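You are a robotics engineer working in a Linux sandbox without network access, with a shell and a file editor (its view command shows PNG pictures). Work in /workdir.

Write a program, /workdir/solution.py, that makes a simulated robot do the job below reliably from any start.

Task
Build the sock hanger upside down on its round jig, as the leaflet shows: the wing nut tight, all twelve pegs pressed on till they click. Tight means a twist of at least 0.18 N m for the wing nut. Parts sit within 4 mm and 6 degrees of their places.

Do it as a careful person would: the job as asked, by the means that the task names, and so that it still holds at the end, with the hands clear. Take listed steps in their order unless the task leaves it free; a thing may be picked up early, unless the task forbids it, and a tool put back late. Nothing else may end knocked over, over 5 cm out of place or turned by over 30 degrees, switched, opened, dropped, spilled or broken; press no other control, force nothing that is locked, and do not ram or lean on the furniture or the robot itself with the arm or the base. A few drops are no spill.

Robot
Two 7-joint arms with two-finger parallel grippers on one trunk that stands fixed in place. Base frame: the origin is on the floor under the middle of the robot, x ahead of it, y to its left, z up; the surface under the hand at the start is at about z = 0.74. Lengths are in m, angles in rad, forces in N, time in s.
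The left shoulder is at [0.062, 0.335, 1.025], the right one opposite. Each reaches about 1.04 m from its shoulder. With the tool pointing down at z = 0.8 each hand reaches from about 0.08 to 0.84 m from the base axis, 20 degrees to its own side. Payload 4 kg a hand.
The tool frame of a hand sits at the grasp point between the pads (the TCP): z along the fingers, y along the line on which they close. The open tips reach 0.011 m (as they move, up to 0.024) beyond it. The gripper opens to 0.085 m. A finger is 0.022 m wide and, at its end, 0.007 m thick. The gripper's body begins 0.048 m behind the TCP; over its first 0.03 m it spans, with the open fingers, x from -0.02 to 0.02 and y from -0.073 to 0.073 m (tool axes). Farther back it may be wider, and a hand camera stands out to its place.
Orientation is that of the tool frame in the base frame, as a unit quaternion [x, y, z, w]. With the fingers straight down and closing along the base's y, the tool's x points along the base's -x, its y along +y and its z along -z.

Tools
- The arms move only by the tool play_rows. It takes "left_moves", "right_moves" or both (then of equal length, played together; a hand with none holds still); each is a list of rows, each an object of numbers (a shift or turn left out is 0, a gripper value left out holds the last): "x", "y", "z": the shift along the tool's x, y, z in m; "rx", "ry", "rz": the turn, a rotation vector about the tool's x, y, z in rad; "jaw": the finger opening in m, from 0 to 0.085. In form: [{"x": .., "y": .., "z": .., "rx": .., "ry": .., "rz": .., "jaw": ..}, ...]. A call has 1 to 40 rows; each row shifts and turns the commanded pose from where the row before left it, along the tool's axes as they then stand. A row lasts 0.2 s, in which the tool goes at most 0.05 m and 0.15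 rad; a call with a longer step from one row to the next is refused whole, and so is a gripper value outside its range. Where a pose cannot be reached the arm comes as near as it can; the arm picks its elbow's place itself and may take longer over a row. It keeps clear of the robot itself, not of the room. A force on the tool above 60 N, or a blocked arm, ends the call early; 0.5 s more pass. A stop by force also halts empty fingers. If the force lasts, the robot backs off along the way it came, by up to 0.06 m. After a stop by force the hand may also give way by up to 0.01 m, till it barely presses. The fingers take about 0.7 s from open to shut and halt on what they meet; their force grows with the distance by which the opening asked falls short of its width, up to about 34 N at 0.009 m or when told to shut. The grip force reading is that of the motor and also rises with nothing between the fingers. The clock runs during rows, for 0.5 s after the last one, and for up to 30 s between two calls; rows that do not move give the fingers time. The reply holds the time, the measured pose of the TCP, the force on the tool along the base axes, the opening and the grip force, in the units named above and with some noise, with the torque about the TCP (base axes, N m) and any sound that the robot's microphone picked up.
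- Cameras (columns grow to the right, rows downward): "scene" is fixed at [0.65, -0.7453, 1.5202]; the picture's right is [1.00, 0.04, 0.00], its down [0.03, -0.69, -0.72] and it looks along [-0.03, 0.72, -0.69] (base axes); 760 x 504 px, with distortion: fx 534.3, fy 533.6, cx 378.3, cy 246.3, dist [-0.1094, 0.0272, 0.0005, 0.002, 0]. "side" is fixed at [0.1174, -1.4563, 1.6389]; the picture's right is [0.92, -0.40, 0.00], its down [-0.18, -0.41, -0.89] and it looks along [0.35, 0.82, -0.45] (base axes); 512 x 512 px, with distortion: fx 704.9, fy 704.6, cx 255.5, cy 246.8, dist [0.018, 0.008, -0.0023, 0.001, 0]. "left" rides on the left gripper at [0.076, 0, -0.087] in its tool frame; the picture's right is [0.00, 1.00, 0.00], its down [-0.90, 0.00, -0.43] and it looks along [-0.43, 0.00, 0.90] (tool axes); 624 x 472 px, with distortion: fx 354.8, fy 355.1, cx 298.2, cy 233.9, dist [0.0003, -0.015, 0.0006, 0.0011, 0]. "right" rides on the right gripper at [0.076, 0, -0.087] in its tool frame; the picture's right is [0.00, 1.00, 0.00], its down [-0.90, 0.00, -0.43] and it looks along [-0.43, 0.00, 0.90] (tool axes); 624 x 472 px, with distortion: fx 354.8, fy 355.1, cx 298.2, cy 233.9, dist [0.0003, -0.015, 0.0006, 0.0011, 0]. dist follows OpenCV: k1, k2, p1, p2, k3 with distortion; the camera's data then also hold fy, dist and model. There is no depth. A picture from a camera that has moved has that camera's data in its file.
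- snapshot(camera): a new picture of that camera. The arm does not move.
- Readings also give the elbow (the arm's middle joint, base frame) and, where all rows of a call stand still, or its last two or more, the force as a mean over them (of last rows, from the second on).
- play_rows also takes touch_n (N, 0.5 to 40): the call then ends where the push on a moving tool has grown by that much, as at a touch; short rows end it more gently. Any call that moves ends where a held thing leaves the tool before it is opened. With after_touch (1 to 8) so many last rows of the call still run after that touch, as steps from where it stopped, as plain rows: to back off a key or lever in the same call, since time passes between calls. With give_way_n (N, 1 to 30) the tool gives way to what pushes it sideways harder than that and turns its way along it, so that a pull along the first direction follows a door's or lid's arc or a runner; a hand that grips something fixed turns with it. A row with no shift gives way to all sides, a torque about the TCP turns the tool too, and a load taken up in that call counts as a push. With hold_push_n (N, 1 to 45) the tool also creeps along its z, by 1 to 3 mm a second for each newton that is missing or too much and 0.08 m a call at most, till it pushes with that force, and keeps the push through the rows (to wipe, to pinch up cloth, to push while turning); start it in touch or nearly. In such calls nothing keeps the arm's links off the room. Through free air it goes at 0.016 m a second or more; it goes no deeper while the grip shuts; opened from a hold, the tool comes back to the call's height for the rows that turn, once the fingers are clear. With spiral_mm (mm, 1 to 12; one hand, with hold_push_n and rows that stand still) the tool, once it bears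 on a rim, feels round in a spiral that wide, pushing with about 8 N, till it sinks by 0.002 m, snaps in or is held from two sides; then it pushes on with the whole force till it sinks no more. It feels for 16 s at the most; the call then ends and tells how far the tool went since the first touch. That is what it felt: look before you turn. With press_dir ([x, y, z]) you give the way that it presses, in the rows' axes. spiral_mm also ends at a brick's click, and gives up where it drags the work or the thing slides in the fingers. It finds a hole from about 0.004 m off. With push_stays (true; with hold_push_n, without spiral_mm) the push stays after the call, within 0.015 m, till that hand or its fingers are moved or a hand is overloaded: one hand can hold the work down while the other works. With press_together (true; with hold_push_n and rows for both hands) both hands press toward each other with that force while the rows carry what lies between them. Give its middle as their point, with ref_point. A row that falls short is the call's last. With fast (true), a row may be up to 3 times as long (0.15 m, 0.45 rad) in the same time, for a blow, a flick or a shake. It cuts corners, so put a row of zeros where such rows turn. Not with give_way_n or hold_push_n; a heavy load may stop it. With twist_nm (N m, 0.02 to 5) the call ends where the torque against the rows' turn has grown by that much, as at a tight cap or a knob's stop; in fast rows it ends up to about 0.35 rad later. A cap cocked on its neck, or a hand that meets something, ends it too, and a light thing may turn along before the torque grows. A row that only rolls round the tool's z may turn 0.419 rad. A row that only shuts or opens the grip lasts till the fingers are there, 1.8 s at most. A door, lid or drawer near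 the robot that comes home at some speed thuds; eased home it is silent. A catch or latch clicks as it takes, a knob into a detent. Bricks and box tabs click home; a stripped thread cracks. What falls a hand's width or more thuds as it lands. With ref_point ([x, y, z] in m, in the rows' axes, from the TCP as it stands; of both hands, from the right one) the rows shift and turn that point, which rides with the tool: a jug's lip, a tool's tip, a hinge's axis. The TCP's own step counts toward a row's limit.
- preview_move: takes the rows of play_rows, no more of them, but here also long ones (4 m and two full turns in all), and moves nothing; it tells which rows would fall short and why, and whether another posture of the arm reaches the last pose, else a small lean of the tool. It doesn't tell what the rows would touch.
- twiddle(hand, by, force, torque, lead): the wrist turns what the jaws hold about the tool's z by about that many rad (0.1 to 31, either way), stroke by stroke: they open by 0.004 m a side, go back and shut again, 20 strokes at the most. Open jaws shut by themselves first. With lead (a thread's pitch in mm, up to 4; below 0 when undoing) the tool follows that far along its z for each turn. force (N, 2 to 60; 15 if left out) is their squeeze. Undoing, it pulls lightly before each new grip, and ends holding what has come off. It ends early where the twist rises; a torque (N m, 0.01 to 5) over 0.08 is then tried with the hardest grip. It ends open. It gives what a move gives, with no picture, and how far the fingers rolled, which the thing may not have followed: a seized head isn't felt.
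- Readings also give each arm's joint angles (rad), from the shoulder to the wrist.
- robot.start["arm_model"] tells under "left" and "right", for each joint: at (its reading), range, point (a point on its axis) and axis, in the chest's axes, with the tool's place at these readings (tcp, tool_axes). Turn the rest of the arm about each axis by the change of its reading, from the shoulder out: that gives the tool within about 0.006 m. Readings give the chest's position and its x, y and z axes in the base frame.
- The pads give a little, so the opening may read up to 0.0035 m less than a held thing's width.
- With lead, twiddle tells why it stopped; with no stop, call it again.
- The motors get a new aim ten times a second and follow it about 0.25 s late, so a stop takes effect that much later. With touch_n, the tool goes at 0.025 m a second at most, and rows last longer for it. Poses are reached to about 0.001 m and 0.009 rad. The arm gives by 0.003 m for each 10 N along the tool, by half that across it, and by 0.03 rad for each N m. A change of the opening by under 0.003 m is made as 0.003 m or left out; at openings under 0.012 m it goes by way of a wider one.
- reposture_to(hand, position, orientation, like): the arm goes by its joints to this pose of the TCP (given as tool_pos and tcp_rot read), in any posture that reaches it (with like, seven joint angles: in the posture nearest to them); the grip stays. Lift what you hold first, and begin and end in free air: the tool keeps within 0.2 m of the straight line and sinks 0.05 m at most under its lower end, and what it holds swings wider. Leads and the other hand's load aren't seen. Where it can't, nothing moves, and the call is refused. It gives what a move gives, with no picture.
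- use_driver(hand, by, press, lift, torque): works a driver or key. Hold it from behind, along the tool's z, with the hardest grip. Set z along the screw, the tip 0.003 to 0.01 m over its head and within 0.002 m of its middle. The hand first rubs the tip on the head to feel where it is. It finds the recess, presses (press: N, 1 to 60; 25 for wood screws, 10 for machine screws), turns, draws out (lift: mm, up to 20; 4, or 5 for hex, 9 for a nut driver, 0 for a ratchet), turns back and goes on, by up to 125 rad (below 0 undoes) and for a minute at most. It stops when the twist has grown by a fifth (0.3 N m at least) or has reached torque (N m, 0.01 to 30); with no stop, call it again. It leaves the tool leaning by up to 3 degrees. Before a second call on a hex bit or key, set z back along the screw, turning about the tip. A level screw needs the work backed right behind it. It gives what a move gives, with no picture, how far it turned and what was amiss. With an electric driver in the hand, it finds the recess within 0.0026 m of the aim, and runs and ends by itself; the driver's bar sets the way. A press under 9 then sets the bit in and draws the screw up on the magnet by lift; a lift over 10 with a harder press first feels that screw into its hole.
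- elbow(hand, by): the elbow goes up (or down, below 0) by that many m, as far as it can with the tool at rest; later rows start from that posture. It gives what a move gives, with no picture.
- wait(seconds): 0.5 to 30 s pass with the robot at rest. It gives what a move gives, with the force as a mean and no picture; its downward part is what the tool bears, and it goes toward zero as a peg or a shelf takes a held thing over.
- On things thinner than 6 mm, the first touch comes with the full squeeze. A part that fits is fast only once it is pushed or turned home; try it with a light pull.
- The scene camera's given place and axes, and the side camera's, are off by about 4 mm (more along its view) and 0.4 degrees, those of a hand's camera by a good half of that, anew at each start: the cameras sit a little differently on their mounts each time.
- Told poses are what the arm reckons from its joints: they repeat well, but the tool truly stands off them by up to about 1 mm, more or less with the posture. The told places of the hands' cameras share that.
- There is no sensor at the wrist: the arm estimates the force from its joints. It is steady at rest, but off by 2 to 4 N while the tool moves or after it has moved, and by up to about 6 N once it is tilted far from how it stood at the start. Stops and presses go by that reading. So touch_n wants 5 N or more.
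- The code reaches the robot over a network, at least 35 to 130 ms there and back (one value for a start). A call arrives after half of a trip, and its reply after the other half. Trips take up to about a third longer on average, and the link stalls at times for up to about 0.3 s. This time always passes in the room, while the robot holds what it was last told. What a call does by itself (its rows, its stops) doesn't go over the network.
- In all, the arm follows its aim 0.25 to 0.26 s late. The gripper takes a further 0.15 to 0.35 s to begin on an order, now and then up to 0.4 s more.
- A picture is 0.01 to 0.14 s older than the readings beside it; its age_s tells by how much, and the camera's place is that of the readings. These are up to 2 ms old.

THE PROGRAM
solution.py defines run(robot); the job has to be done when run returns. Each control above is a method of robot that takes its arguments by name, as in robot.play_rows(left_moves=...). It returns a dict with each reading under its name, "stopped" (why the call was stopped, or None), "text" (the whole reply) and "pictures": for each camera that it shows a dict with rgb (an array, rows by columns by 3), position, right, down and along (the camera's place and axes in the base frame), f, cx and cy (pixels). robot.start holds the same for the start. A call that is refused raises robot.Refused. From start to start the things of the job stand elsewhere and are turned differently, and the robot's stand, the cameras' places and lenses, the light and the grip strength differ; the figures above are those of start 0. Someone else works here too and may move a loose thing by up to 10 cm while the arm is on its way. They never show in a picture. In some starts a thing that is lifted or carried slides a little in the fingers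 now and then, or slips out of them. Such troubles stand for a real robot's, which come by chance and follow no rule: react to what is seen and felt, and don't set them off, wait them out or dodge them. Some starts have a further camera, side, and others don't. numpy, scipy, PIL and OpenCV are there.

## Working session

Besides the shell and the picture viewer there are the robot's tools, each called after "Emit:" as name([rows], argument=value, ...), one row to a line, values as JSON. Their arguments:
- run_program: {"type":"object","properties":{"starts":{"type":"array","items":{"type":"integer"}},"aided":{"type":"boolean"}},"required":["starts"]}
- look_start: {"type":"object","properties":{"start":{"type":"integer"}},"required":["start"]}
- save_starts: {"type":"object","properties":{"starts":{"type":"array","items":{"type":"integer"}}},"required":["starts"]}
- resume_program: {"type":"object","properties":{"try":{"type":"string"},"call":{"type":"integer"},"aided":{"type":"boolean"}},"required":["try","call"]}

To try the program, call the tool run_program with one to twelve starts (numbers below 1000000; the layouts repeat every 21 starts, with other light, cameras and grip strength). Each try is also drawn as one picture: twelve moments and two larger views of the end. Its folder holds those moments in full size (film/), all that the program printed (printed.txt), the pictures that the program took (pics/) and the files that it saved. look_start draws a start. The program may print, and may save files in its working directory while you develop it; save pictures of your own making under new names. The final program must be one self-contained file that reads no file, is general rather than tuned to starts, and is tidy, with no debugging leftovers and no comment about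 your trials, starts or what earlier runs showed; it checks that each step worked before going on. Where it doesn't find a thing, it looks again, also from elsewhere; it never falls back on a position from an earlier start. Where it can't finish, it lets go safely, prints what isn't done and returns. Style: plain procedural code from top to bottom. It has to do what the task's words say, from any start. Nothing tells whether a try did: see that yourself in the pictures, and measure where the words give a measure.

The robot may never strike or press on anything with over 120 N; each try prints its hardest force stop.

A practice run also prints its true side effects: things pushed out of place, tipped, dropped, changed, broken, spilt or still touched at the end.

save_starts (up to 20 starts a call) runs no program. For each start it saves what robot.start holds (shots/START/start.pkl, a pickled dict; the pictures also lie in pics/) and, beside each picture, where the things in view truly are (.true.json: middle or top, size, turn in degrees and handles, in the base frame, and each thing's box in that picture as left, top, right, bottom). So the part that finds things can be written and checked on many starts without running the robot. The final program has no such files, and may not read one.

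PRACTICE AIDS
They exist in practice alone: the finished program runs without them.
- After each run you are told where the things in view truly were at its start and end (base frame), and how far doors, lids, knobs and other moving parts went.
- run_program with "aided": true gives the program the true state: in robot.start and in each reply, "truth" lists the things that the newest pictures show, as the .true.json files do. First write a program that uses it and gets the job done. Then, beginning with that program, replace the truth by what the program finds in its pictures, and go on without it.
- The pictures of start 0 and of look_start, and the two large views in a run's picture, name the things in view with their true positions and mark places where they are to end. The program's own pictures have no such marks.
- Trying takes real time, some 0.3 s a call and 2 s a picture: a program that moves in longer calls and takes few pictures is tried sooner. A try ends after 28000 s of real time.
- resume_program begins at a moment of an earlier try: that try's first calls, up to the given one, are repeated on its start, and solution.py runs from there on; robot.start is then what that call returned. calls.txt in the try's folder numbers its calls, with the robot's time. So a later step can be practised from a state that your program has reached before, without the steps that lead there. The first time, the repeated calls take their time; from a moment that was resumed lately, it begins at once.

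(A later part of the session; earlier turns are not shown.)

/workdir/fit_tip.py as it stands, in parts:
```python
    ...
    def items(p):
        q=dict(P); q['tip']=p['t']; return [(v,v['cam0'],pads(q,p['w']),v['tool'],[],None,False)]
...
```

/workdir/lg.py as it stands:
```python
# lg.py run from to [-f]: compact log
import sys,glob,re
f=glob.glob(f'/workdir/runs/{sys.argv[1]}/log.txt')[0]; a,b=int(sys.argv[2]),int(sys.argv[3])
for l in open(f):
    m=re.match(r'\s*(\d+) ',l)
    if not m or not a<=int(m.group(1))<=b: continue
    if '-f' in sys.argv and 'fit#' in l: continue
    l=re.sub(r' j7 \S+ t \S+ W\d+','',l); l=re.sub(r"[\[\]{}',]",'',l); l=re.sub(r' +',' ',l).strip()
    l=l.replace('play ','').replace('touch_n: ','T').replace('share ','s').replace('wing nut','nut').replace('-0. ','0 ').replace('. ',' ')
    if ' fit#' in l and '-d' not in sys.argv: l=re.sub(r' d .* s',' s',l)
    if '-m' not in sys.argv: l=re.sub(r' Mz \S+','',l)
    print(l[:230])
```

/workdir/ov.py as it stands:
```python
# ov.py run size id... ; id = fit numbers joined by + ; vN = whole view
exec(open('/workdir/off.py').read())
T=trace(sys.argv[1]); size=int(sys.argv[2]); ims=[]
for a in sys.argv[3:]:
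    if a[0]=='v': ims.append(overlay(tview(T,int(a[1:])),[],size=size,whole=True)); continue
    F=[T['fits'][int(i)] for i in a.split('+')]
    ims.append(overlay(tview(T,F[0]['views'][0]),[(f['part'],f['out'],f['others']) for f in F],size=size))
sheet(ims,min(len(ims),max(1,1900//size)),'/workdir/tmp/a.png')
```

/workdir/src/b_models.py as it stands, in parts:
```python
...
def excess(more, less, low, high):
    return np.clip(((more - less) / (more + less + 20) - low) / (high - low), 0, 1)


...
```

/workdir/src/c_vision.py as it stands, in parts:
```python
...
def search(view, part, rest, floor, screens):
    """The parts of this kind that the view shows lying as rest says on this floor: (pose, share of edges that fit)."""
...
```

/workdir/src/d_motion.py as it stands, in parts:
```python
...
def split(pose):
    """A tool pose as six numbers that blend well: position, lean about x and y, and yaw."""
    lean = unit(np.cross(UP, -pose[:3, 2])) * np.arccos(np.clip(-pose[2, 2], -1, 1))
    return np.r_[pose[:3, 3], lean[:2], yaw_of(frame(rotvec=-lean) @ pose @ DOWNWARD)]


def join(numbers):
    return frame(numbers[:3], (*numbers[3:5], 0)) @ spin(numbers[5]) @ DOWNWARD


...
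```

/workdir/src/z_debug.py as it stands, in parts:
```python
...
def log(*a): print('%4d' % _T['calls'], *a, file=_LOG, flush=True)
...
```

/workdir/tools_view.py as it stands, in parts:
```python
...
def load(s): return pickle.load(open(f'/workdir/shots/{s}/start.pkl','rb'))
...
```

```bash
cd /workdir && ls shots | head -30; python - <<'E'
import json,glob,numpy as np
for s in range(21):
    fs=glob.glob(f'shots/{s}/**/*scene*.true.json',recursive=True)
    if not fs: print(s,'none'); continue
    d=json.load(open(fs[0]))
    if s==0: print(json.dumps(d)[:1500])
E
```

```text
0
1
10
11
12
13
14
15
16
17
18
19
2
3
4
5
6
7
8
9
{"time_s": 0.0, "things": [{"name": "hanger arm", "centre": [0.512, 0.276, 0.75], "size": [0.136, 0.014, 0.021], "yaw": 88.0, "tilt": 0, "foot_top_z": [0.74, 0.761], "box": [332, 164, 344, 202]}, {"name": "hanger arm", "centre": [0.567, 0.162, 0.75], "size": [0.136, 0.014, 0.021], "yaw": 110.0, "tilt": 0, "foot_top_z": [0.74, 0.761], "box": [347, 193, 357, 207]}, {"name": "hanger arm", "centre": [0.628, 0.293, 0.75], "size": [0.136, 0.014, 0.021], "yaw": 83.0, "tilt": 0, "foot_top_z": [0.74, 0.761], "box": [380, 160, 393, 194]}, {"name": "hanger arm", "centre": [0.686, 0.256, 0.75], "size": [0.136, 0.014, 0.021], "yaw": 86.0, "tilt": 0, "foot_top_z": [0.74, 0.761], "box": [408, 170, 416, 190]}, {"name": "hanger arm", "centre": [0.845, 0.206, 0.75], "size": [0.136, 0.014, 0.021], "yaw": 98.0, "tilt": 0, "foot_top_z": [0.74, 0.761], "box": [471, 183, 490, 225]}, {"name": "hanger arm", "centre": [0.788, 0.226, 0.75], "size": [0.136, 0.014, 0.021], "yaw": 87.0, "tilt": 0, "foot_top_z": [0.74, 0.761], "box": [452, 178, 458, 201]}, {"name": "hub cover", "centre": [0.765, -0.194, 0.744], "size": [0.054, 0.054, 0.009], "yaw": -100.0, "tilt": 0, "foot_top_z":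 [0.74, 0.749], "box": [442, 335, 473, 363]}, {"name": "hanger peg", "centre": [0.555, -0.218, 0.784], "size": [0.022, 0.014, 0.068], "yaw": -90.0, "tilt": 0, "foot_top_z": [0.75, 0.818], "box": [330, 330, 341, 358]}, {"name": "hanger peg", "centre": [0.555, -0.266, 0.784], "size": [0.022, 0.014, 0.068], "yaw": -90.0, "tilt": 0, "
20 none
```

```bash
cd /workdir && python - <<'E'
import json,glob,numpy as np
for s in range(21):
    fs=glob.glob(f'shots/{s}/**/*.true.json',recursive=True)
    if not fs: print(s,'none'); continue
    th={}
    for f in fs:
        for t in json.load(open(f))['things']:
            if 'peg' in t['name'] and 'board' not in t['name'] or 'arm' in t['name']: continue
            th[t['name']]=t
    if s==0: print({k:(v['centre'],v['size'],v['yaw']) for k,v in th.items()})
    out=[]
    for k,v in th.items():
        if 'nut' in k or 'cover' in k:
            c=np.array(v['centre']); out.append('%s (%.0f,%.0f) r%.0f yaw %.0f'%(k[-5:],c[0]*1e3,c[1]*1e3,1e3*np.hypot(c[0]-.6853,c[1]),v['yaw']))
    print(s,sorted(out))
E
python lg.py 023_start10 190 250 | cut -c1-200
```

```text
{'hub cover': ([0.765, -0.194, 0.744], [0.054, 0.054, 0.009], -100.0)}
0 ['cover (765,-194) r210 yaw -100']
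1 ['cover (759,-192) r206 yaw -67']
2 ['cover (838,-168) r227 yaw -75']
3 ['cover (737,-178) r185 yaw -65']
4 ['cover (820,-169) r216 yaw -90']
5 ['cover (763,-203) r217 yaw -103']
6 ['cover (782,-238) r257 yaw -96']
7 ['cover (750,-220) r229 yaw -110']
8 ['cover (819,-248) r282 yaw -72']
9 ['cover (746,-212) r221 yaw -94']
10 ['cover (846,-107) r193 yaw -73']
11 ['cover (783,-205) r227 yaw -119']
12 ['cover (873,-161) r247 yaw -80']
13 ['cover (753,-165) r178 yaw -89']
14 ['cover (766,-198) r214 yaw -98']
15 ['cover (859,-240) r296 yaw -87']
16 ['cover (822,-205) r246 yaw -99']
17 ['cover (775,-200) r219 yaw -103']
18 ['cover (801,-237) r264 yaw -90']
19 ['cover (838,-97) r181 yaw -70']
20 none
190 fit#47 v62 cover held 688.4 0.2 836.4 -29 -0.3 0.2 s0.50
190 fit#48 v62 cover held 688.9 0.4 838.3 -29.3 -4.7 7.8 s0.57
190 fit#49 v62 cover held 688.9 0.4 838.3 -29.3 -4.7 7.8 s0.56
190 fit#50 v62 cover held 687.8 -0.1 836.2 -29.4 4.6 -8.4 s0.59
190 fit#51 v62 cover held 688.9 0.4 838.2 -29.3 -4.5 7.4 s0.54
190 fit#52 v62 cover held 688.9 0.4 838.4 -29.3 -4.9 8.1 s0.56
190 fit#53 v62 cover held 688.9 0.4 838.4 -29.3 -4.8 8 s0.57
190 hub v62 688.1 -0.6 30.8 -0.8 -0.2 -1.5 -0.4 -0.2 -0.5 s 7995585
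190 > let_go right
191 r 1 681.4 -3.5 855.8 -148.9 -28.1 0.1 F 1.1 -0.7 -0.4 w 72.5
192 r 3 668.8 -11.2 881.5 -148.7 -28.1 0.4 F -0.3 -1.8 -0.9 w 72.5
192 > is_in_place right cover
193 hub v63 688.1 -0.2 30.9 -0.9 -0.4 -1.1 -1 -0.1 -0.4 s 7898198
193 fit#54 v63 cover 688.1 0.6 835.4 -29.2 0 0.2 s0.52
193 in place True
193 > fill
193 > fetch right
193 > drag right nut
194 r 27 731.3 -206.2 827.7 0 0 10.2 F 0.9 -0.4 -1.7 w 0.0
195 fit#55 v64 nut 728.6 -200.1 740.6 109 0 0 s0.78
196 r 3 732.1 -196.6 783.5 0 -0.1 10.2 F 0.8 0.6 -0.4 w 0.0 T14
197 r 8 731.7 -197.2 777.4 0.4 -0.1 9.9 F 0.6 -0.3 -1.2 w 0.0 T6 stopped in row 8 (right hand): the force on the tool changed by as much as was asked; the commanded pose now lies on the rows line as f
198 r 10 723.8 -256.2 777.2 0.4 -0.1 9.9 F 0.7 0.6 -1.3 w 0.0
199 r 4 722.8 -265.3 826.6 0.3 0 9.9 F 0.3 0.4 -1.2 w 0.0
199 > note_loss
199 > survey right
200 r 30 547.8 -285.1 975.3 -174.8 -16 0 F 1.0 -0.6 0.2 w 85.3
202 r 7 557.9 -367.8 961.8 -175 -16.1 -20 F 1.1 -1.2 -0.2 w 85.3
203 scan v65 nut False missing 1 W353
204 r 9 723.7 -267.3 964.6 -174.4 -23.9 0.2 F 0.4 -1.3 -0.5 w 85.3
206 r 8 738.6 -350.9 950.5 -174.7 -23.9 -20.2 F 0.6 -0.5 -1.1 w 85.3
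207 scan v67 nut False missing 1 W357
208 r 10 595.6 -433.3 964.7 169.3 -24.3 -0.2 F 0.9 -1.1 -0.9 w 85.3
210 r 8 585.6 -514.5 951.6 169.4 -23.8 -19.6 F 0.0 -1.1 -0.5 w 85.3
211 scan v69 nut True missing 0 W372
211 loose (w/85 712 -223 739 -39 0.67)
211 > drag right nut
212 r 32 712.1 -230.1 831 -0.2 -0.2 10.2 F 0.7 0.1 -0.1 w 0.0
213 fit#56 v71 nut 714.9 -217.3 747.2 -40.6 9.1 85.6 s0.46
214 r 3 713 -219.8 788.1 0.3 0.3 10 F 0.7 -0.6 -1.0 w 0.0 T14
215 r 8 713.2 -220.5 782.5 -0.2 0.6 10.1 F 0.4 -0.5 1.3 w 0.0 T6 stopped in row 7 (right hand): the force on the tool changed by as much as was asked; the commanded pose now lies on the rows line as f
216 r 10 739.7 -274.1 781.5 -0.2 0.4 10.1 F 0.1 0.3 -0.8 w 0.0
217 r 4 738.7 -282.4 830.7 -0.2 0.6 10.1 F 1.0 -1.1 -0.3 w 0.0
217 > note_loss
217 > survey right
218 r 29 548.6 -285.7 976.1 -174.8 -15.9 -0.1 F 1.3 -0.6 -1.1 w 85.3
220 r 7 558 -368.3 962.1 -174.8 -16.2 -20 F 0.4 -0.6 -0.2 w 85.3
221 scan v72 nut False missing 1 W395
222 r 9 724.1 -267.7 963.3 -174.7 -23.8 0.1 F 0.6 -0.3 -1.8 w 85.3
224 r 8 739 -351.3 951.8 -174.6 -24.3 -20 F 0.8 -0.8 -1.2 w 85.3
225 scan v74 nut False missing 1 W399
226 r 10 595.5 -433 965.2 169.3 -23.7 0.2 F 0.1 -0.1 0.3 w 85.3
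228 r 8 585.6 -515.1 951.2 169.2 -24.4 -20.2 F 0.9 -1.1 -0.4 w 85.3
229 scan v76 nut True missing 0 W415
229 loose (w/85 714 -225 738 -40 0.66)
229 > drag right nut
230 r 32 712.4 -230.4 829.1 0 0 10 F 0.7 -0.4 -1.8 w 0.0
231 fit#57 v78 nut 716.3 -219.4 746.2 -38.7 10.6 85 s0.50
232 r 3 713.8 -221.8 786.8 0 0 10 F 1.2 -0.4 -0.1 w 0.0 T14
233 r 8 715.1 -222.5 782.2 0 0.2 10 F 1.8 -0.8 1.0 w 0.0 T6 stopped in row 7 (right hand): the force on the tool changed by as much as was asked; the commanded pose now lies on the rows line as far al
234 r 10 741.3 -276.3 782.1 0 0.2 10 F 0.2 -0.3 -1.2 w 0.0
235 r 4 741.4 -284.9 831.5 -0.1 0.2 10 F 0.8 -1.6 0.1 w 0.0
235 > note_loss
235 > survey right
236 r 30 547 -286.4 976.2 -174.6 -16.1 0 F 1.4 -1.3 -0.7 w 84.9
238 r 7 558.3 -367.8 961.4 -174.7 -16.1 -19.9 F 1.3 -1.0 -0.8 w 84.9
239 scan v79 nut False missing 1 W441
240 r 9 723.9 -268.6 963.6 -174.7 -24 -0.1 F 0.5 -0.8 -1.1 w 84.9
242 r 8 738.7 -351.3 951.1 -174.6 -23.7 -19.8 F 0.9 -1.5 -0.8 w 84.9
243 scan v81 nut False missing 1 W445
244 r 10 595 -432 964.8 169.1 -24.1 -0.3 F 1.4 -1.4 0.1 w 84.9
246 r 8 586.2 -515.2 951.1 169.4 -24.1 -19.6 F 0.3 -0.7 -1.5 w 84.9
247 scan v83 nut True missing 0 W460
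247 loose (w/82 714 -227 739 -41 0.63)
247 > drag right nut
248 r 32 712.3 -232.1 832.7 0.1 0.1 10.3 F 0.4 -0.6 -0.3 w 0.0
249 fit#58 v85 nut 717.4 -221.1 747 -39.8 8.1 82 s0.37
249 > note_loss
249 > survey right
250 r 30 548.2 -285.5 976.3 -174.7 -16.1 0.1 F 1.9 -0.8 -0.4 w 85.3
```

```bash
cd /workdir && python - <<'E'
import json,glob,numpy as np
names=set()
for s in range(21):
    for f in glob.glob(f'shots/{s}/**/*.true.json',recursive=True):
        for t in json.load(open(f))['things']: names.add(t['name'])
print(names)
E
ls; ls tmp | head -80; ls runs/023_start10/pics | head -3
```

```text
{'hanger peg', 'hanger arm', 'hub cover'}
build.py
dev.py
eng.py
fit_hub.py
fit_parts.py
fit_tip.py
hs.py
kin.py
lg.py
lib0.py
lib1.py
off.py
ov.py
pics
ps.py
runs
shots
sm.py
solution.py
src
start0
tmp
tools_view.py
a.png
b.png
b1.py
b2.py
b3.py
b4.py
b5.py
c.png
cal6.pkl
d.png
env.py
exp6.py
hubp.pkl
job_0265_x.pkl
src_020
t1.py
t10.py
t11.py
t12.py
t13.py
t14.py
t15.py
t16.py
t2.py
t3.py
t4.py
t5.py
t6.py
t7.py
t8.py
t9.py
000_left.json
000_left.png
000_right.json
```

```bash
cd /workdir && python ov.py 023_start10 500 v64 v69 v71 v85 && echo done
```

```text
done
```

View /workdir/tmp/a.png

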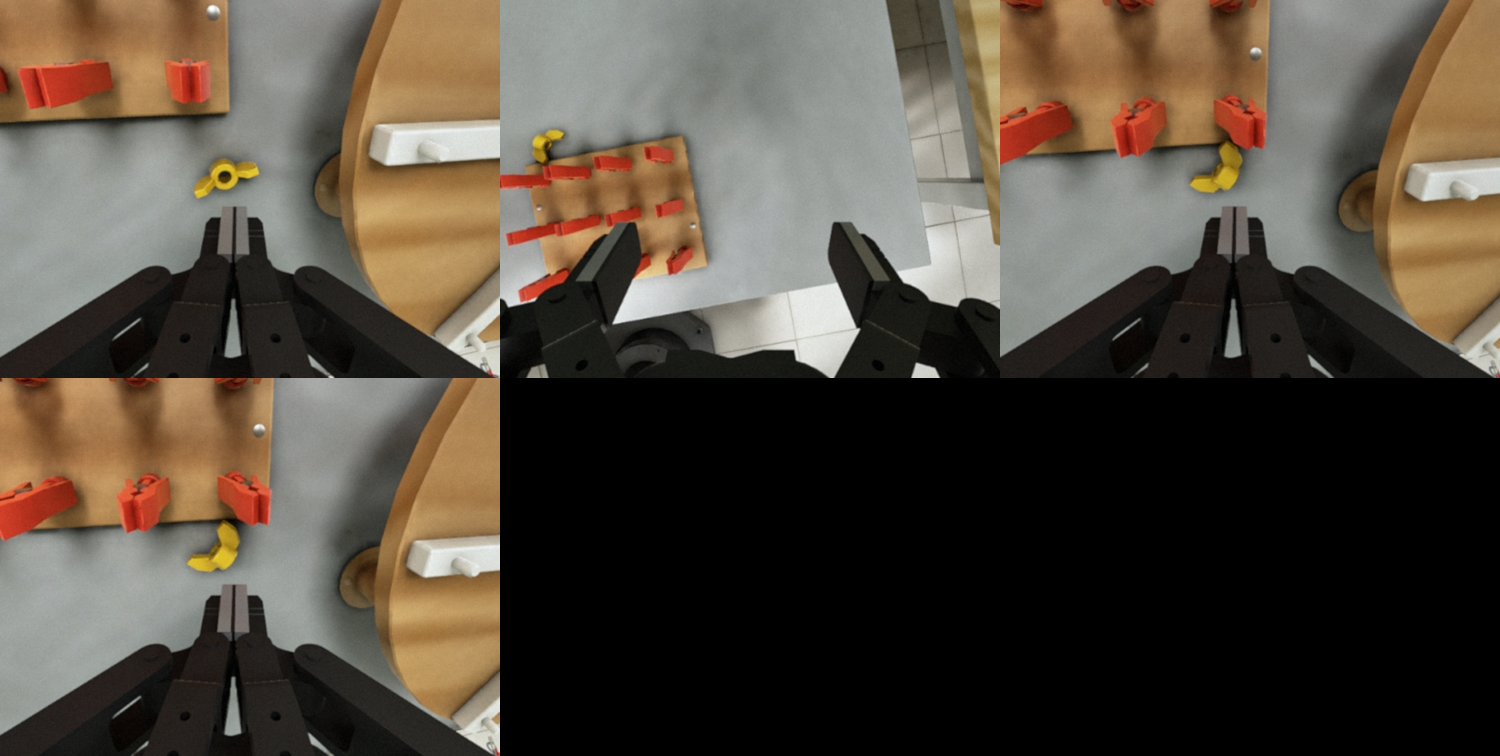

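```bash
cd /workdir && cat tools_view.py | head -40; ls shots/0 shots/0/pics; cat > tmp/t20.py <<'E'
exec(open('/workdir/off.py').read())
for s in range(20):
    st=pickle.load(open(f'/workdir/shots/{s}/start.pkl','rb'))
    p=st['pictures']['scene']; rgb=p['rgb'].astype(float)
    y=excess(rgb[...,1],rgb[...,2],0.3,0.6)*(rgb[...,1]>0.68*rgb[...,0])
    n,lab,stats,cen=cv2.connectedComponentsWithStats((y>0.4).astype(np.uint8))
    out=[]
    for i in range(1,n):
        if not 12<stats[i,4]<400: continue
        px=np.argwhere(lab==i)[:,::-1].astype(np.float64)
        K=np.array([[p['f'],0,p['cx']],[0,p.get('fy',p['f']),p['cy']],[0,0,1]])
        u=cv2.undistortPoints(px[:,None],K,np.array(p.get('dist',[0]*5),float))[:,0]
        d=u[:,:1]*p['right']+u[:,1:]*np.array(p['down'])+p['along']
        w=np.array(p['position'])+d*((0.751-p['position'][2])/d[:,2:])
        m=w.mean(0)
        if 0.5<m[0]<1.0 and -0.5<m[1]<0.0:
            e=np.linalg.eigh(np.cov(w[:,:2].T))[1][:,1]
            out.append('(%.0f,%.0f) r%.0f yaw %.0f n%d'%(m[0]*1e3,m[1]*1e3,1e3*np.hypot(m[0]-.6853,m[1]),np.degrees(np.arctan2(e[1],e[0]))%180,len(px)))
    print(s,out[:3])
E
python tmp/t20.py
```

```text
import pickle, numpy as np, cv2
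def load(s): return pickle.load(open(f'/workdir/shots/{s}/start.pkl','rb'))
def sheet(ims, cols, name, scale=1):
    h=max(i.shape[0] for i in ims); w=max(i.shape[1] for i in ims)
    rows=(len(ims)+cols-1)//cols
    S=np.zeros((rows*h,cols*w,3),np.uint8)
    for k,i in enumerate(ims):
        S[(k//cols)*h:(k//cols)*h+i.shape[0],(k%cols)*w:(k%cols)*w+i.shape[1]]=i
    if scale!=1: S=cv2.resize(S,None,fx=scale,fy=scale,interpolation=cv2.INTER_AREA if scale<1 else cv2.INTER_CUBIC)
    cv2.imwrite(name,S[...,::-1])
import glob
def shots(run): return [pickle.load(open(f,'rb')) for f in sorted(glob.glob(f'/workdir/runs/{run}/shot*.pkl'))]
def proj(c,P):
    P=np.asarray(P,float); R=np.array([c['right'],c['down'],c['along']]); Q=(P-c['position'])@R.T
    x=Q[...,0]/Q[...,2]; y=Q[...,1]/Q[...,2]; k1,k2,p1,p2,k3=c['dist']; r2=x*x+y*y
    g=1+k1*r2+k2*r2*r2+k3*r2**3
    return np.stack([c['f']*(x*g+2*p1*x*y+p2*(r2+2*x*x))+c['cx'],c['fy']*(y*g+p1*(r2+2*y*y)+2*p2*x*y)+c['cy']],-1)
def ray(c,uv):
    K=np.array([[c['f'],0,c['cx']],[0,c['fy'],c['cy']],[0,0,1]])
    n=cv2.undistortPoints(np.asarray(uv,float).reshape(-1,1,2),K,np.asarray(c['dist'],float)).reshape(-1,2)
    d=np.c_[n,np.ones(len(n))]@np.array([c['right'],c['down'],c['along']])
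    return d/np.linalg.norm(d,axis=1,keepdims=True)
def tri(cs,uvs):
    A=np.zeros((3,3));b=np.zeros(3)
    for c,uv in zip(cs,uvs):
        d=ray(c,uv)[0];M=np.eye(3)-np.outer(d,d);A+=M;b+=M@c['position']
    return np.linalg.solve(A,b)
def onz(c,uv,z):
    d=ray(c,uv); return c['position']+d*((z-c['position'][2])/d[:,2])[:,None]
def ortho(c,cen,half,z,res=0.0002):
    g=np.arange(-half,half,res)
    X,Y=np.meshgrid(g,g,indexing='ij')
    uv=proj(c,np.stack([cen[0]-X,cen[1]-Y,np.full_like(X,z)],-1)).astype(np.float32)
    return cv2.remap(c['rgb'],uv[...,0],uv[...,1],cv2.INTER_CUBIC)
def crop(c,x0,y0,x1,y1,s):
    return cv2.resize(c['rgb'][y0:y1,x0:x1],None,fx=s,fy=s,interpolation=cv2.INTER_CUBIC)
shots/0:
pics
start.pkl

shots/0/pics:
000_left.json
000_left.png
000_left.true.json
000_right.json
000_right.png
000_right.true.json
000_scene.json
000_scene.png
000_scene.true.json
000_side.json
000_side.png
000_side.true.json
0 ['(834,-228) r272 yaw 129 n127']
1 ['(880,-336) r388 yaw 121 n77']
2 []
3 []
4 []
5 ['(758,-318) r327 yaw 100 n15']
6 ['(870,-335) r382 yaw 107 n16']
7 []
8 ['(756,-267) r277 yaw 93 n59']
9 ['(734,-340) r343 yaw 103 n150']
10 ['(730,-190) r195 yaw 85 n16', '(735,-210) r216 yaw 137 n40']
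11 []
12 ['(769,-342) r352 yaw 132 n152']
13 ['(857,-245) r300 yaw 82 n65']
14 ['(763,-367) r375 yaw 129 n74']
15 ['(801,-213) r242 yaw 86 n68']
16 ['(894,-212) r297 yaw 74 n19']
17 ['(747,-324) r330 yaw 80 n113']
18 []
19 ['(842,-258) r302 yaw 115 n16']
```

```bash
cd /workdir && python - <<'E'
import re,glob
for s in (2,3,4,5,6):
    L=open(f'runs/023_start{s}/log.txt').read().split('\n')
    a=[i for i,l in enumerate(L) if '> fill' in l]
    b=[i for i,l in enumerate(L) if '> straighten' in l][0]
    print('start',s)
    rows=[l for l in L[a[1]:b+1] if ' hub v' in l]
    for l in rows[:1]+rows[-12::1]: print('  ',re.sub(r'\s+',' ',l).replace('[','').replace(']',' |')[:90])
    print('  straighten')
    for l in [l for l in L[a[2]:b] if ' hub v' in l]: print('  ',re.sub(r'\s+',' ',l).replace('[','').replace(']',' |')[:90]) if 0 else 0
    if s==3: break
E
```

```text
start 2
    174 hub v55 685.5 -0.9 31.1 | -1. -0.4 -0.6 -0.5 -1.3 0.1 | s 9899988
    214 hub v67 686.1 -1.5 28.  | 2.6 3.3 3. 2.7 2.3 3.6 | s 89879984
    220 hub v68 685.7 -1.8 27.2 | 3.5 4.4 4. 3.7 3.1 4.4 | s 89969684
    226 hub v69 685.9 -1.9 27.2 | 3.4 4.4 4. 3.6 3. 4.4 | s 89969685
    232 hub v70 686. -2.1 27.2 | 3.5 4.5 4.1 3.6 3. 4.3 | s 79969694
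    238 hub v71 686.2 -2.5 27.6 | 3.1 3.8 3.6 2.9 2.3 3.8 | s 88959495
    244 hub v72 685.9 -2.6 27.4 | 3.2 4.2 4. 3.1 2.4 3.8 | s 88999485
    250 hub v73 686.1 -3.1 27.8 | 2.8 3.9 3.6 2.9 2.3 3.2 | s 89999585
    256 hub v74 685.9 -2.5 27.5 | 3.2 4. 3.9 3.2 3. 3.7 | s 89999585
    262 hub v75 686. -3. 28. | 2.7 3.6 3.5 2.6 2.3 3.3 | s 89999685
    268 hub v76 686.1 -2.7 27.5 | 3.1 4.2 4. 3.3 3. 3.7 | s 89999585
    274 hub v77 686.1 -2.9 27.3 | 3.3 4.5 4.2 3.7 3.6 4.2 | s 89999495
    282 hub v78 685.6 -1.9 26.5 | 3.1 2.3 3.2 2.3 2.8 3.7 | s 68888984
  straighten
start 3
    157 hub v51 685.9 -0.2 30.8 | -0.8 -0.4 -0.9 -0.4 -1.2 -0.4 | s 5980981
    210 hub v65 685.5 -1.7 29.  | 1.8 1.5 1.2 1. 0.4 1.2 | s 69999595
    216 hub v66 685.6 -1.7 29.1 | 1.7 1.4 1. 1. 0.4 1.2 | s 59999595
    222 hub v67 685.8 -2.6 30.4 |  0.6 0.4 -0.9 -0.3 -1.4 0.1 | s 69989695
    228 hub v68 685.6 -2.6 30.1 |  0.9 0.6 -0.4 -0.1 -1.1 -0.1 | s 69999595
    234 hub v69 685.7 -2.6 30.2 |  0.7 0.6 -0.9 -0.2 -1.2 -0.  | s 79999695
    240 hub v70 685.5 -2.5 29.6 |  1.5 1.2 -0. 0.4 -0.3 0.7 | s 79999595
    246 hub v71 686. -2.7 30.2 |  0.8 0.7 -0.9 -0.1 -1.2 0.1 | s 78999995
    252 hub v72 685.3 -2.7 28.5 | 2.7 2.5 1.3 1.5 0.6 1.7 | s 69999595
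    258 hub v73 685.7 -2.8 28.7 | 2.5 2.4 0.9 1.4 0.1 1.7 | s 68699695
    264 hub v74 685.7 -1.8 28.8 | 2. 1.9 0.6 1.4 0.5 1.9 | s 79699894
    270 hub v75 686. -2.7 29.3 |  0.9 1.3 -0.9 0.3 -0.4 0.5 | s 79899795
    286 hub v76 685. -2.2 25.6 |  1.7 -0.1 -2.2 -0.7 -1.8 -1.2 | s 71795955
  straighten
```

```bash
cd /workdir && python - <<'E'
import re,glob
for s in (2,3,4,5,6):
    L=open(f'runs/023_start{s}/log.txt').read().split('\n')
    a=[i for i,l in enumerate(L) if '> fill' in l]
    b=[i for i,l in enumerate(L) if '> straighten' in l][0]
    out=[]
    seg=L[a[2]:b]
    for l in seg:
        if ' hub v' in l:
            n=re.findall(r'-?\d+\.\d*',l); out.append('(%s,%s,%s|%.1f)'%(n[0][2:],n[1],n[2],sum(map(float,n[3:9]))/6))
        elif 'twist_nm' in l: out.append(('P' if 'hold_push' in l else 'r')+re.search(r'Mz (\S+)',l).group(1)+('!' if 'stopped' in l else ''))
    print('start',s,' '.join(out[-30:]))
    c=[i for i,l in enumerate(L) if '> fetch' in l and i>b][0]
    out=[]
    for l in L[b:c]:
        if ' hub v' in l:
            n=re.findall(r'-?\d+\.\d*',l); out.append('(%s,%s,%s|%s) %s'%(n[0][2:],n[1],n[2],' '.join(n[3:9]),l.split()[-1]))
    print('   straighten',*out,sep='\n      ')
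E
```

```text
start 2 (5.,-1.,30.6|-0.4) (5.1,-0.9,30.7|-0.4) (4.8,-1.1,30.5|-0.2) (4.4,-1.2,30.5|-0.1) P0.03 (5.6,-1.6,28.7|2.0) P0.07 (6.1,-1.5,28.|2.9) P0.07 (5.7,-1.8,27.2|3.9) P0.06 (5.9,-1.9,27.2|3.8) P-0.17 (6.,-2.1,27.2|3.8) r-0.08 (6.2,-2.5,27.6|3.2) r-0.09 (5.9,-2.6,27.4|3.4) r0.0 (6.1,-3.1,27.8|3.1) r0.01 (5.9,-2.5,27.5|3.5) r0.1 (6.,-3.,28.|3.0) r0.02 (6.1,-2.7,27.5|3.6) r-0.13 (6.1,-2.9,27.3|3.9) r0.04! (5.6,-1.9,26.5|2.9)
   straighten
      (5.9,-2.3,26.2|3.2 2.9 3.2 2.7 3.1 3.8) 89999254
      (5.5,-1.7,26.2|3. 2.7 3.1 2.8 3.1 3.9) 99998184
      (5.8,-2.,25.7|2.1 2.1 2.5 1.6 2.2 1.8) 89998714
      (5.3,-1.4,25.9|1.8 1.8 2.3 1.5 2.2 1.8) 99997164
      (6.,-2.1,25.6|1.3 1.2 1.7 0.8 1.3 1.1) 89999114
      (5.2,-1.3,25.7|1.2 1. 1.6 0.8 1.3 1.1) 89993594
start 3 (5.,0.1,30.1|-0.2) (5.2,0.2,30.3|-0.3) (4.4,-0.2,30.|-0.4) (5.3,-1.,29.9|0.1) P0.03 (5.6,-1.6,29.5|0.7) P-0.07 (5.5,-1.7,29.|1.2) P-0.05 (5.6,-1.7,29.1|1.1) r0.0 (5.8,-2.6,30.4|-0.2) r-0.08 (5.6,-2.6,30.1|-0.0) r-0.07 (5.7,-2.6,30.2|-0.2) r-0.03 (5.5,-2.5,29.6|0.6) r0.0 (6.,-2.7,30.2|-0.1) r-0.06 (5.3,-2.7,28.5|1.7) r-0.04 (5.7,-2.8,28.7|1.5) r0.04 (5.7,-1.8,28.8|1.4) r0.03 (6.,-2.7,29.3|0.3) r-0.26! (5.,-2.2,25.6|-0.7)
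   straighten
      (5.7,-2.6,26.3|-1.5 -1.2 -2.7 -2. -2.7 -2.) 59992973
      (4.8,-2.,26.6|-1.9 -1.6 -2.9 -2.4 -3. -2.2) 58969994
start 4 (4.,-0.7,28.4|1.0) (4.2,-0.7,28.4|1.1) (4.2,-1.5,28.5|0.9) (4.3,-1.5,28.7|1.0) P0.04 (4.5,-1.5,28.8|0.9) P0.11 (5.,-1.5,28.1|1.7) r0.13 (5.1,-1.9,27.6|2.3) r0.01 (5.2,-0.8,27.4|2.5) r-0.08 (5.3,-1.9,27.7|2.1) r0.07 (4.5,-1.,28.4|1.3) r0.01 (5.1,-1.5,28.1|1.7) r-0.03! (4.9,-1.7,27.2|2.5) r0.16 (5.,-2.3,27.2|2.6) r-0.09 (5.2,-2.8,27.5|2.3) r0.06 (5.1,-1.8,27.3|2.6) r0.25 (5.,-2.2,27.4|2.3) r0.02! (4.6,-2.2,26.9|2.6)
   straighten
      (5.1,-2.8,27.|3.8 3.2 2.7 2.2 2.1 0.8) 89999934
      (4.9,-2.1,27.1|3.7 3.1 2.7 2. 2.1 0.8) 88929994
      (5.1,-2.8,26.5|1.4 3.1 3. 2. 1.1 1.2) 99998994
      (4.5,-2.3,26.6|1.1 2.8 2.9 1.7 1. 1.1) 91929994
      (5.,-3.1,26.5|1.2 2.4 2.7 1.3 0.9 1.) 99998994
      (4.5,-2.3,26.5|1.2 2.4 2.8 1.3 1. 1.1) 81929994
start 5 (5.5,0.1,90.2|-0.4) (5.5,-0.,90.4|-0.6) (6.6,-0.2,90.2|-0.3) (6.4,-0.2,90.2|-0.3) P0.13 (6.8,-0.4,88.1|2.3) P0.07 (6.9,-0.5,87.6|2.8) P0.01 (7.1,-0.5,87.8|2.6) P-0.05 (7.5,-0.3,89.3|0.8) r0.05 (7.6,-2.,90.|0.1) r0.01 (7.2,-3.,89.7|0.4) r0.09 (7.5,-2.8,90.|-0.0) r0.04 (6.8,-1.6,87.6|2.7) r-0.1 (7.6,-3.3,89.5|0.7) r-0.05 (7.6,-2.8,89.6|0.4) r0.1 (7.3,-2.3,89.|1.2) r0.1 (6.7,-2.4,87.9|1.0) r0.02! (6.5,-1.4,86.6|0.8)
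   straighten
      (6.9,-1.4,86.5|0.9 1.9 1.2 1.6 -0.3 0.1) 71899983
      (6.5,-1.,86.4|0.8 2. 1.3 1.6 -0.2 0.2) 69119194
      (7.,-1.7,86.4|0.9 1.1 0.7 1.2 -0.3 0.1) 51999994
      (6.7,-0.9,86.2|0.8 1.3 0.8 1.2 -0.1 0.2) 79119194
start 6 (3.3,0.5,30.5|0.1) (3.,0.9,30.7|-0.1) (3.6,0.4,30.8|-0.1) (3.7,-0.,30.6|-0.1) P0.02 (3.7,1.,29.7|1.0) P0.08 (4.6,0.4,27.9|3.0) P-0.02 (4.5,-0.3,27.5|3.3) r-0.02 (4.8,-0.8,28.1|2.8) r0.04 (4.6,0.6,27.4|3.6) r-0.03 (4.7,0.3,27.6|3.4) r-0.01 (4.9,-2.5,28.6|2.4) r0.06 (4.6,-1.6,27.6|3.5) r-0.06 (3.9,-0.8,29.8|1.2) r0.01 (4.7,-0.5,27.6|3.8) r0.05 (5.3,-1.,28.7|2.7) r0.01 (4.6,-0.1,27.5|4.0) r-0.12! (4.5,-0.2,26.5|4.0)
   straighten
      (4.7,-0.4,26.5|3.4 4.3 4.3 3.5 4.1 4.3) 92999964
      (4.1,0.9,26.4|3.5 4.4 4.3 3.7 4.3 4.5) 89892894
      (4.7,-0.4,25.6|2.7 3.2 3.9 1.9 2.6 1.7) 71999934
      (4.,1.2,25.8|2.5 3. 3.7 1.8 2.6 1.7) 69991894
      (4.8,0.1,25.6|1.7 2.2 2.7 0.7 1.2 0.4) 71999984
      (4.1,1.4,25.7|1.6 2. 2.5 0.8 1.1 0.3) 79591794
```

```bash
cd /workdir && for s in 2 3 4 5 6; do grep ' hub v' runs/023_start$s/log.txt | tail -3 | cut -c1-110; grep -A4 -B3 'note_loss' runs/023_start$s/log.txt | grep 'fit#' | cut -c1-150; echo; done; cat hs.py; cat sm.py
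```

```text
 596   hub v140 [686.1   1.5  28.2] [-0.1  1.3 -0.2  0.4  0.3  0. ] s 60009995
 598   hub v141 [686.1   1.4  28.3] [-0.1  1.3 -0.2  0.3  0.2 -0. ] s 60009994
 606   hub v142 [686.3   1.8  28.5] [-0.1  1.3 -0.2  0.4  0.2  0.1] s 60009995
  22   fit#0 v9 arm  [636.6 166.9 741.1  93.4  -0.1   0. ] d [ 3.   0.2  0.  -0.3  0.   0. ] share 0.02

 569   hub v144 [685.5   1.   29.4] [-2.3 -2.8 -2.6 -2.7 -2.8 -2.1] s 60090922
 571   hub v145 [685.5   1.   30. ] [-2.3 -2.8 -3.1 -2.7 -3.4 -2.6] s 50090993
 577   hub v146 [685.5   1.1  29.6] [-2.3 -2.8 -2.6 -2.7 -2.7 -2. ] s 70020925
 488   fit#214 v123 peg  [ 555.3 -313.8  751.4   90.    -0.     0. ] d [-1.1  0.6 -0.  -1.7  0.  -0. ] share 0.36

 578   hub v130 [684.8   0.6  29.1] [ 1.1 -0.9  2.5 -0.1  0.6  0.1] s 60090994
 580   hub v131 [684.7   0.8  29.2] [ 1.1 -0.9  2.5 -0.1  0.5  0. ] s 60090993
 588   hub v132 [685.    0.8  29.7] [ 1.1 -0.9  2.2 -0.1  0.4 -0.1] s 70020845

 551   hub v141 [686.7  -0.9  89.2] [ 0.1  0.7 -0.3 -0.3 -0.8 -1.2] s 64940434
 553   hub v142 [686.9  -1.   89.3] [ 0.1  0.5 -0.3 -0.3 -0.9 -1.4] s 50900894
 561   hub v143 [687.6  -0.9  89.4] [ 0.1  0.3 -0.3 -0.3 -1.1 -1.5] s 60800325

 591   hub v139 [684.3  -0.1  27.2] [-0.9 -0.4  0.8 -0.2  0.3 -1. ] s 60008992
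 593   hub v140 [684.5   0.1  27.7] [-0.9 -0.4  0.8 -0.8 -0.2 -1.6] s 60009992
 600   hub v141 [684.2   0.4  27.6] [-0.9 -0.4  0.8 -0.5 -0.1 -1.3] s 70007955
 406   fit#112 v91 peg  [ 664.5 -264.7  750.5  -88.7    0.1    0.1] d [-1.1  1.  -0.   1.2 -0.   0. ] share 0.42
 531   fit#151 v122 peg  [ 664.5 -360.3  750.4  -89.3    0.1    0.1] d [-1.3  1.  -0.   1.1 -0.  -0. ] share 0.43

# held statistics: first firm fit after each pick; prints outliers
import sys,glob,re,numpy as np
for f in sorted(sum((glob.glob(f'/workdir/runs/{a}*/log.txt') for a in sys.argv[1:]),[])):
    out=[]; seen=set(); n=0
    for l in open(f):
        m=re.search(r'(\d+) +fit#(\d+) v(\d+) (.*) held \[.*?\] d \[(.*?)\] share (\S+)',l)
        if m and m.group(3) not in seen:
            seen.add(m.group(3)); d=np.array(m.group(5).split(),float); s=float(m.group(6)); n+=1
            if s<0.5 or abs(d[[0,2]]).max()>1.3 or abs(d[4])>1.2: out.append('c%s#%s %s x%.1f z%.1f r%.1f s%.2f'%(m.group(1),m.group(2),m.group(4)[0],d[0],d[2],d[4],s))
    print(f.split('/')[-2],n,' | '.join(out))
# sm.py RUN: one-paragraph summary per start
import sys,glob,re,numpy as np
for f in sorted(sum((glob.glob(f'/workdir/runs/{a}*/log.txt') for a in sys.argv[1:]),[])):
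    L=open(f).read().split('\n'); ev=[]; npress=0; snaps=0; ok=0; skew=''; last=''; W=''; pre=''
    for i,l in enumerate(L):
        c=l[:4].strip()
        if re.search(r'> (pick_up|put_down|line_up|press_on|drag|let_go)',l): last=l.split('> ')[1].replace(' right','').replace(' left','')
        if '> note_loss' in l: ev.append(f'LOSS@{c}({last})')
        if '> give_back' in l: ev.append(f'back@{c}')
        if '> put_down' in l: ev.append(f'put@{c}:{l.split()[-1]}')
        if '> drag' in l: ev.append(f'drag@{c}')
        if 'lined False' in l: ev.append(f'unlined@{c}')
        if 'in place False' in l: ev.append(f'NOTIN@{c}')
        if 'in place True' in l: ok+=1
        if ' scan ' in l and 'True' in l and not (ev and ev[-1].startswith('hunt')): ev.append(f'hunt@{c}')
        if 'pressed' in l:
            npress+=1; snaps+='snap' in l
            if 'snap' not in l: ev.append(f'nosnap@{c}:'+l.split(']')[1].strip())
        if 'heard' in l and 'snap' not in l and 'play' in l: ev.append(f'heard@{c}:'+l.split('heard')[1][:16].strip(":' ]"))
        if 'above 60' in l or 'blocked' in l: ev.append(f'STOP@{c}')
        if 'Traceback' in l: ev.append('CRASH '+L[-3][:100]+L[-2][:100])
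        if ' hub v' in l: skew=l.split('] [')[1].split(']')[0]
        if '> straighten' in l: pre=skew
        if '> fill' in l and pre and '>' not in pre: pre+=' > '+skew
        m=re.search(r' W(\d+)',l); W=m.group(1) if m else W
    print(f.split('/')[-2],f'W{W} ok{ok} snaps{snaps}/{npress} skew',re.sub(' +',' ',pre),'|',' '.join(ev[:40]))
```

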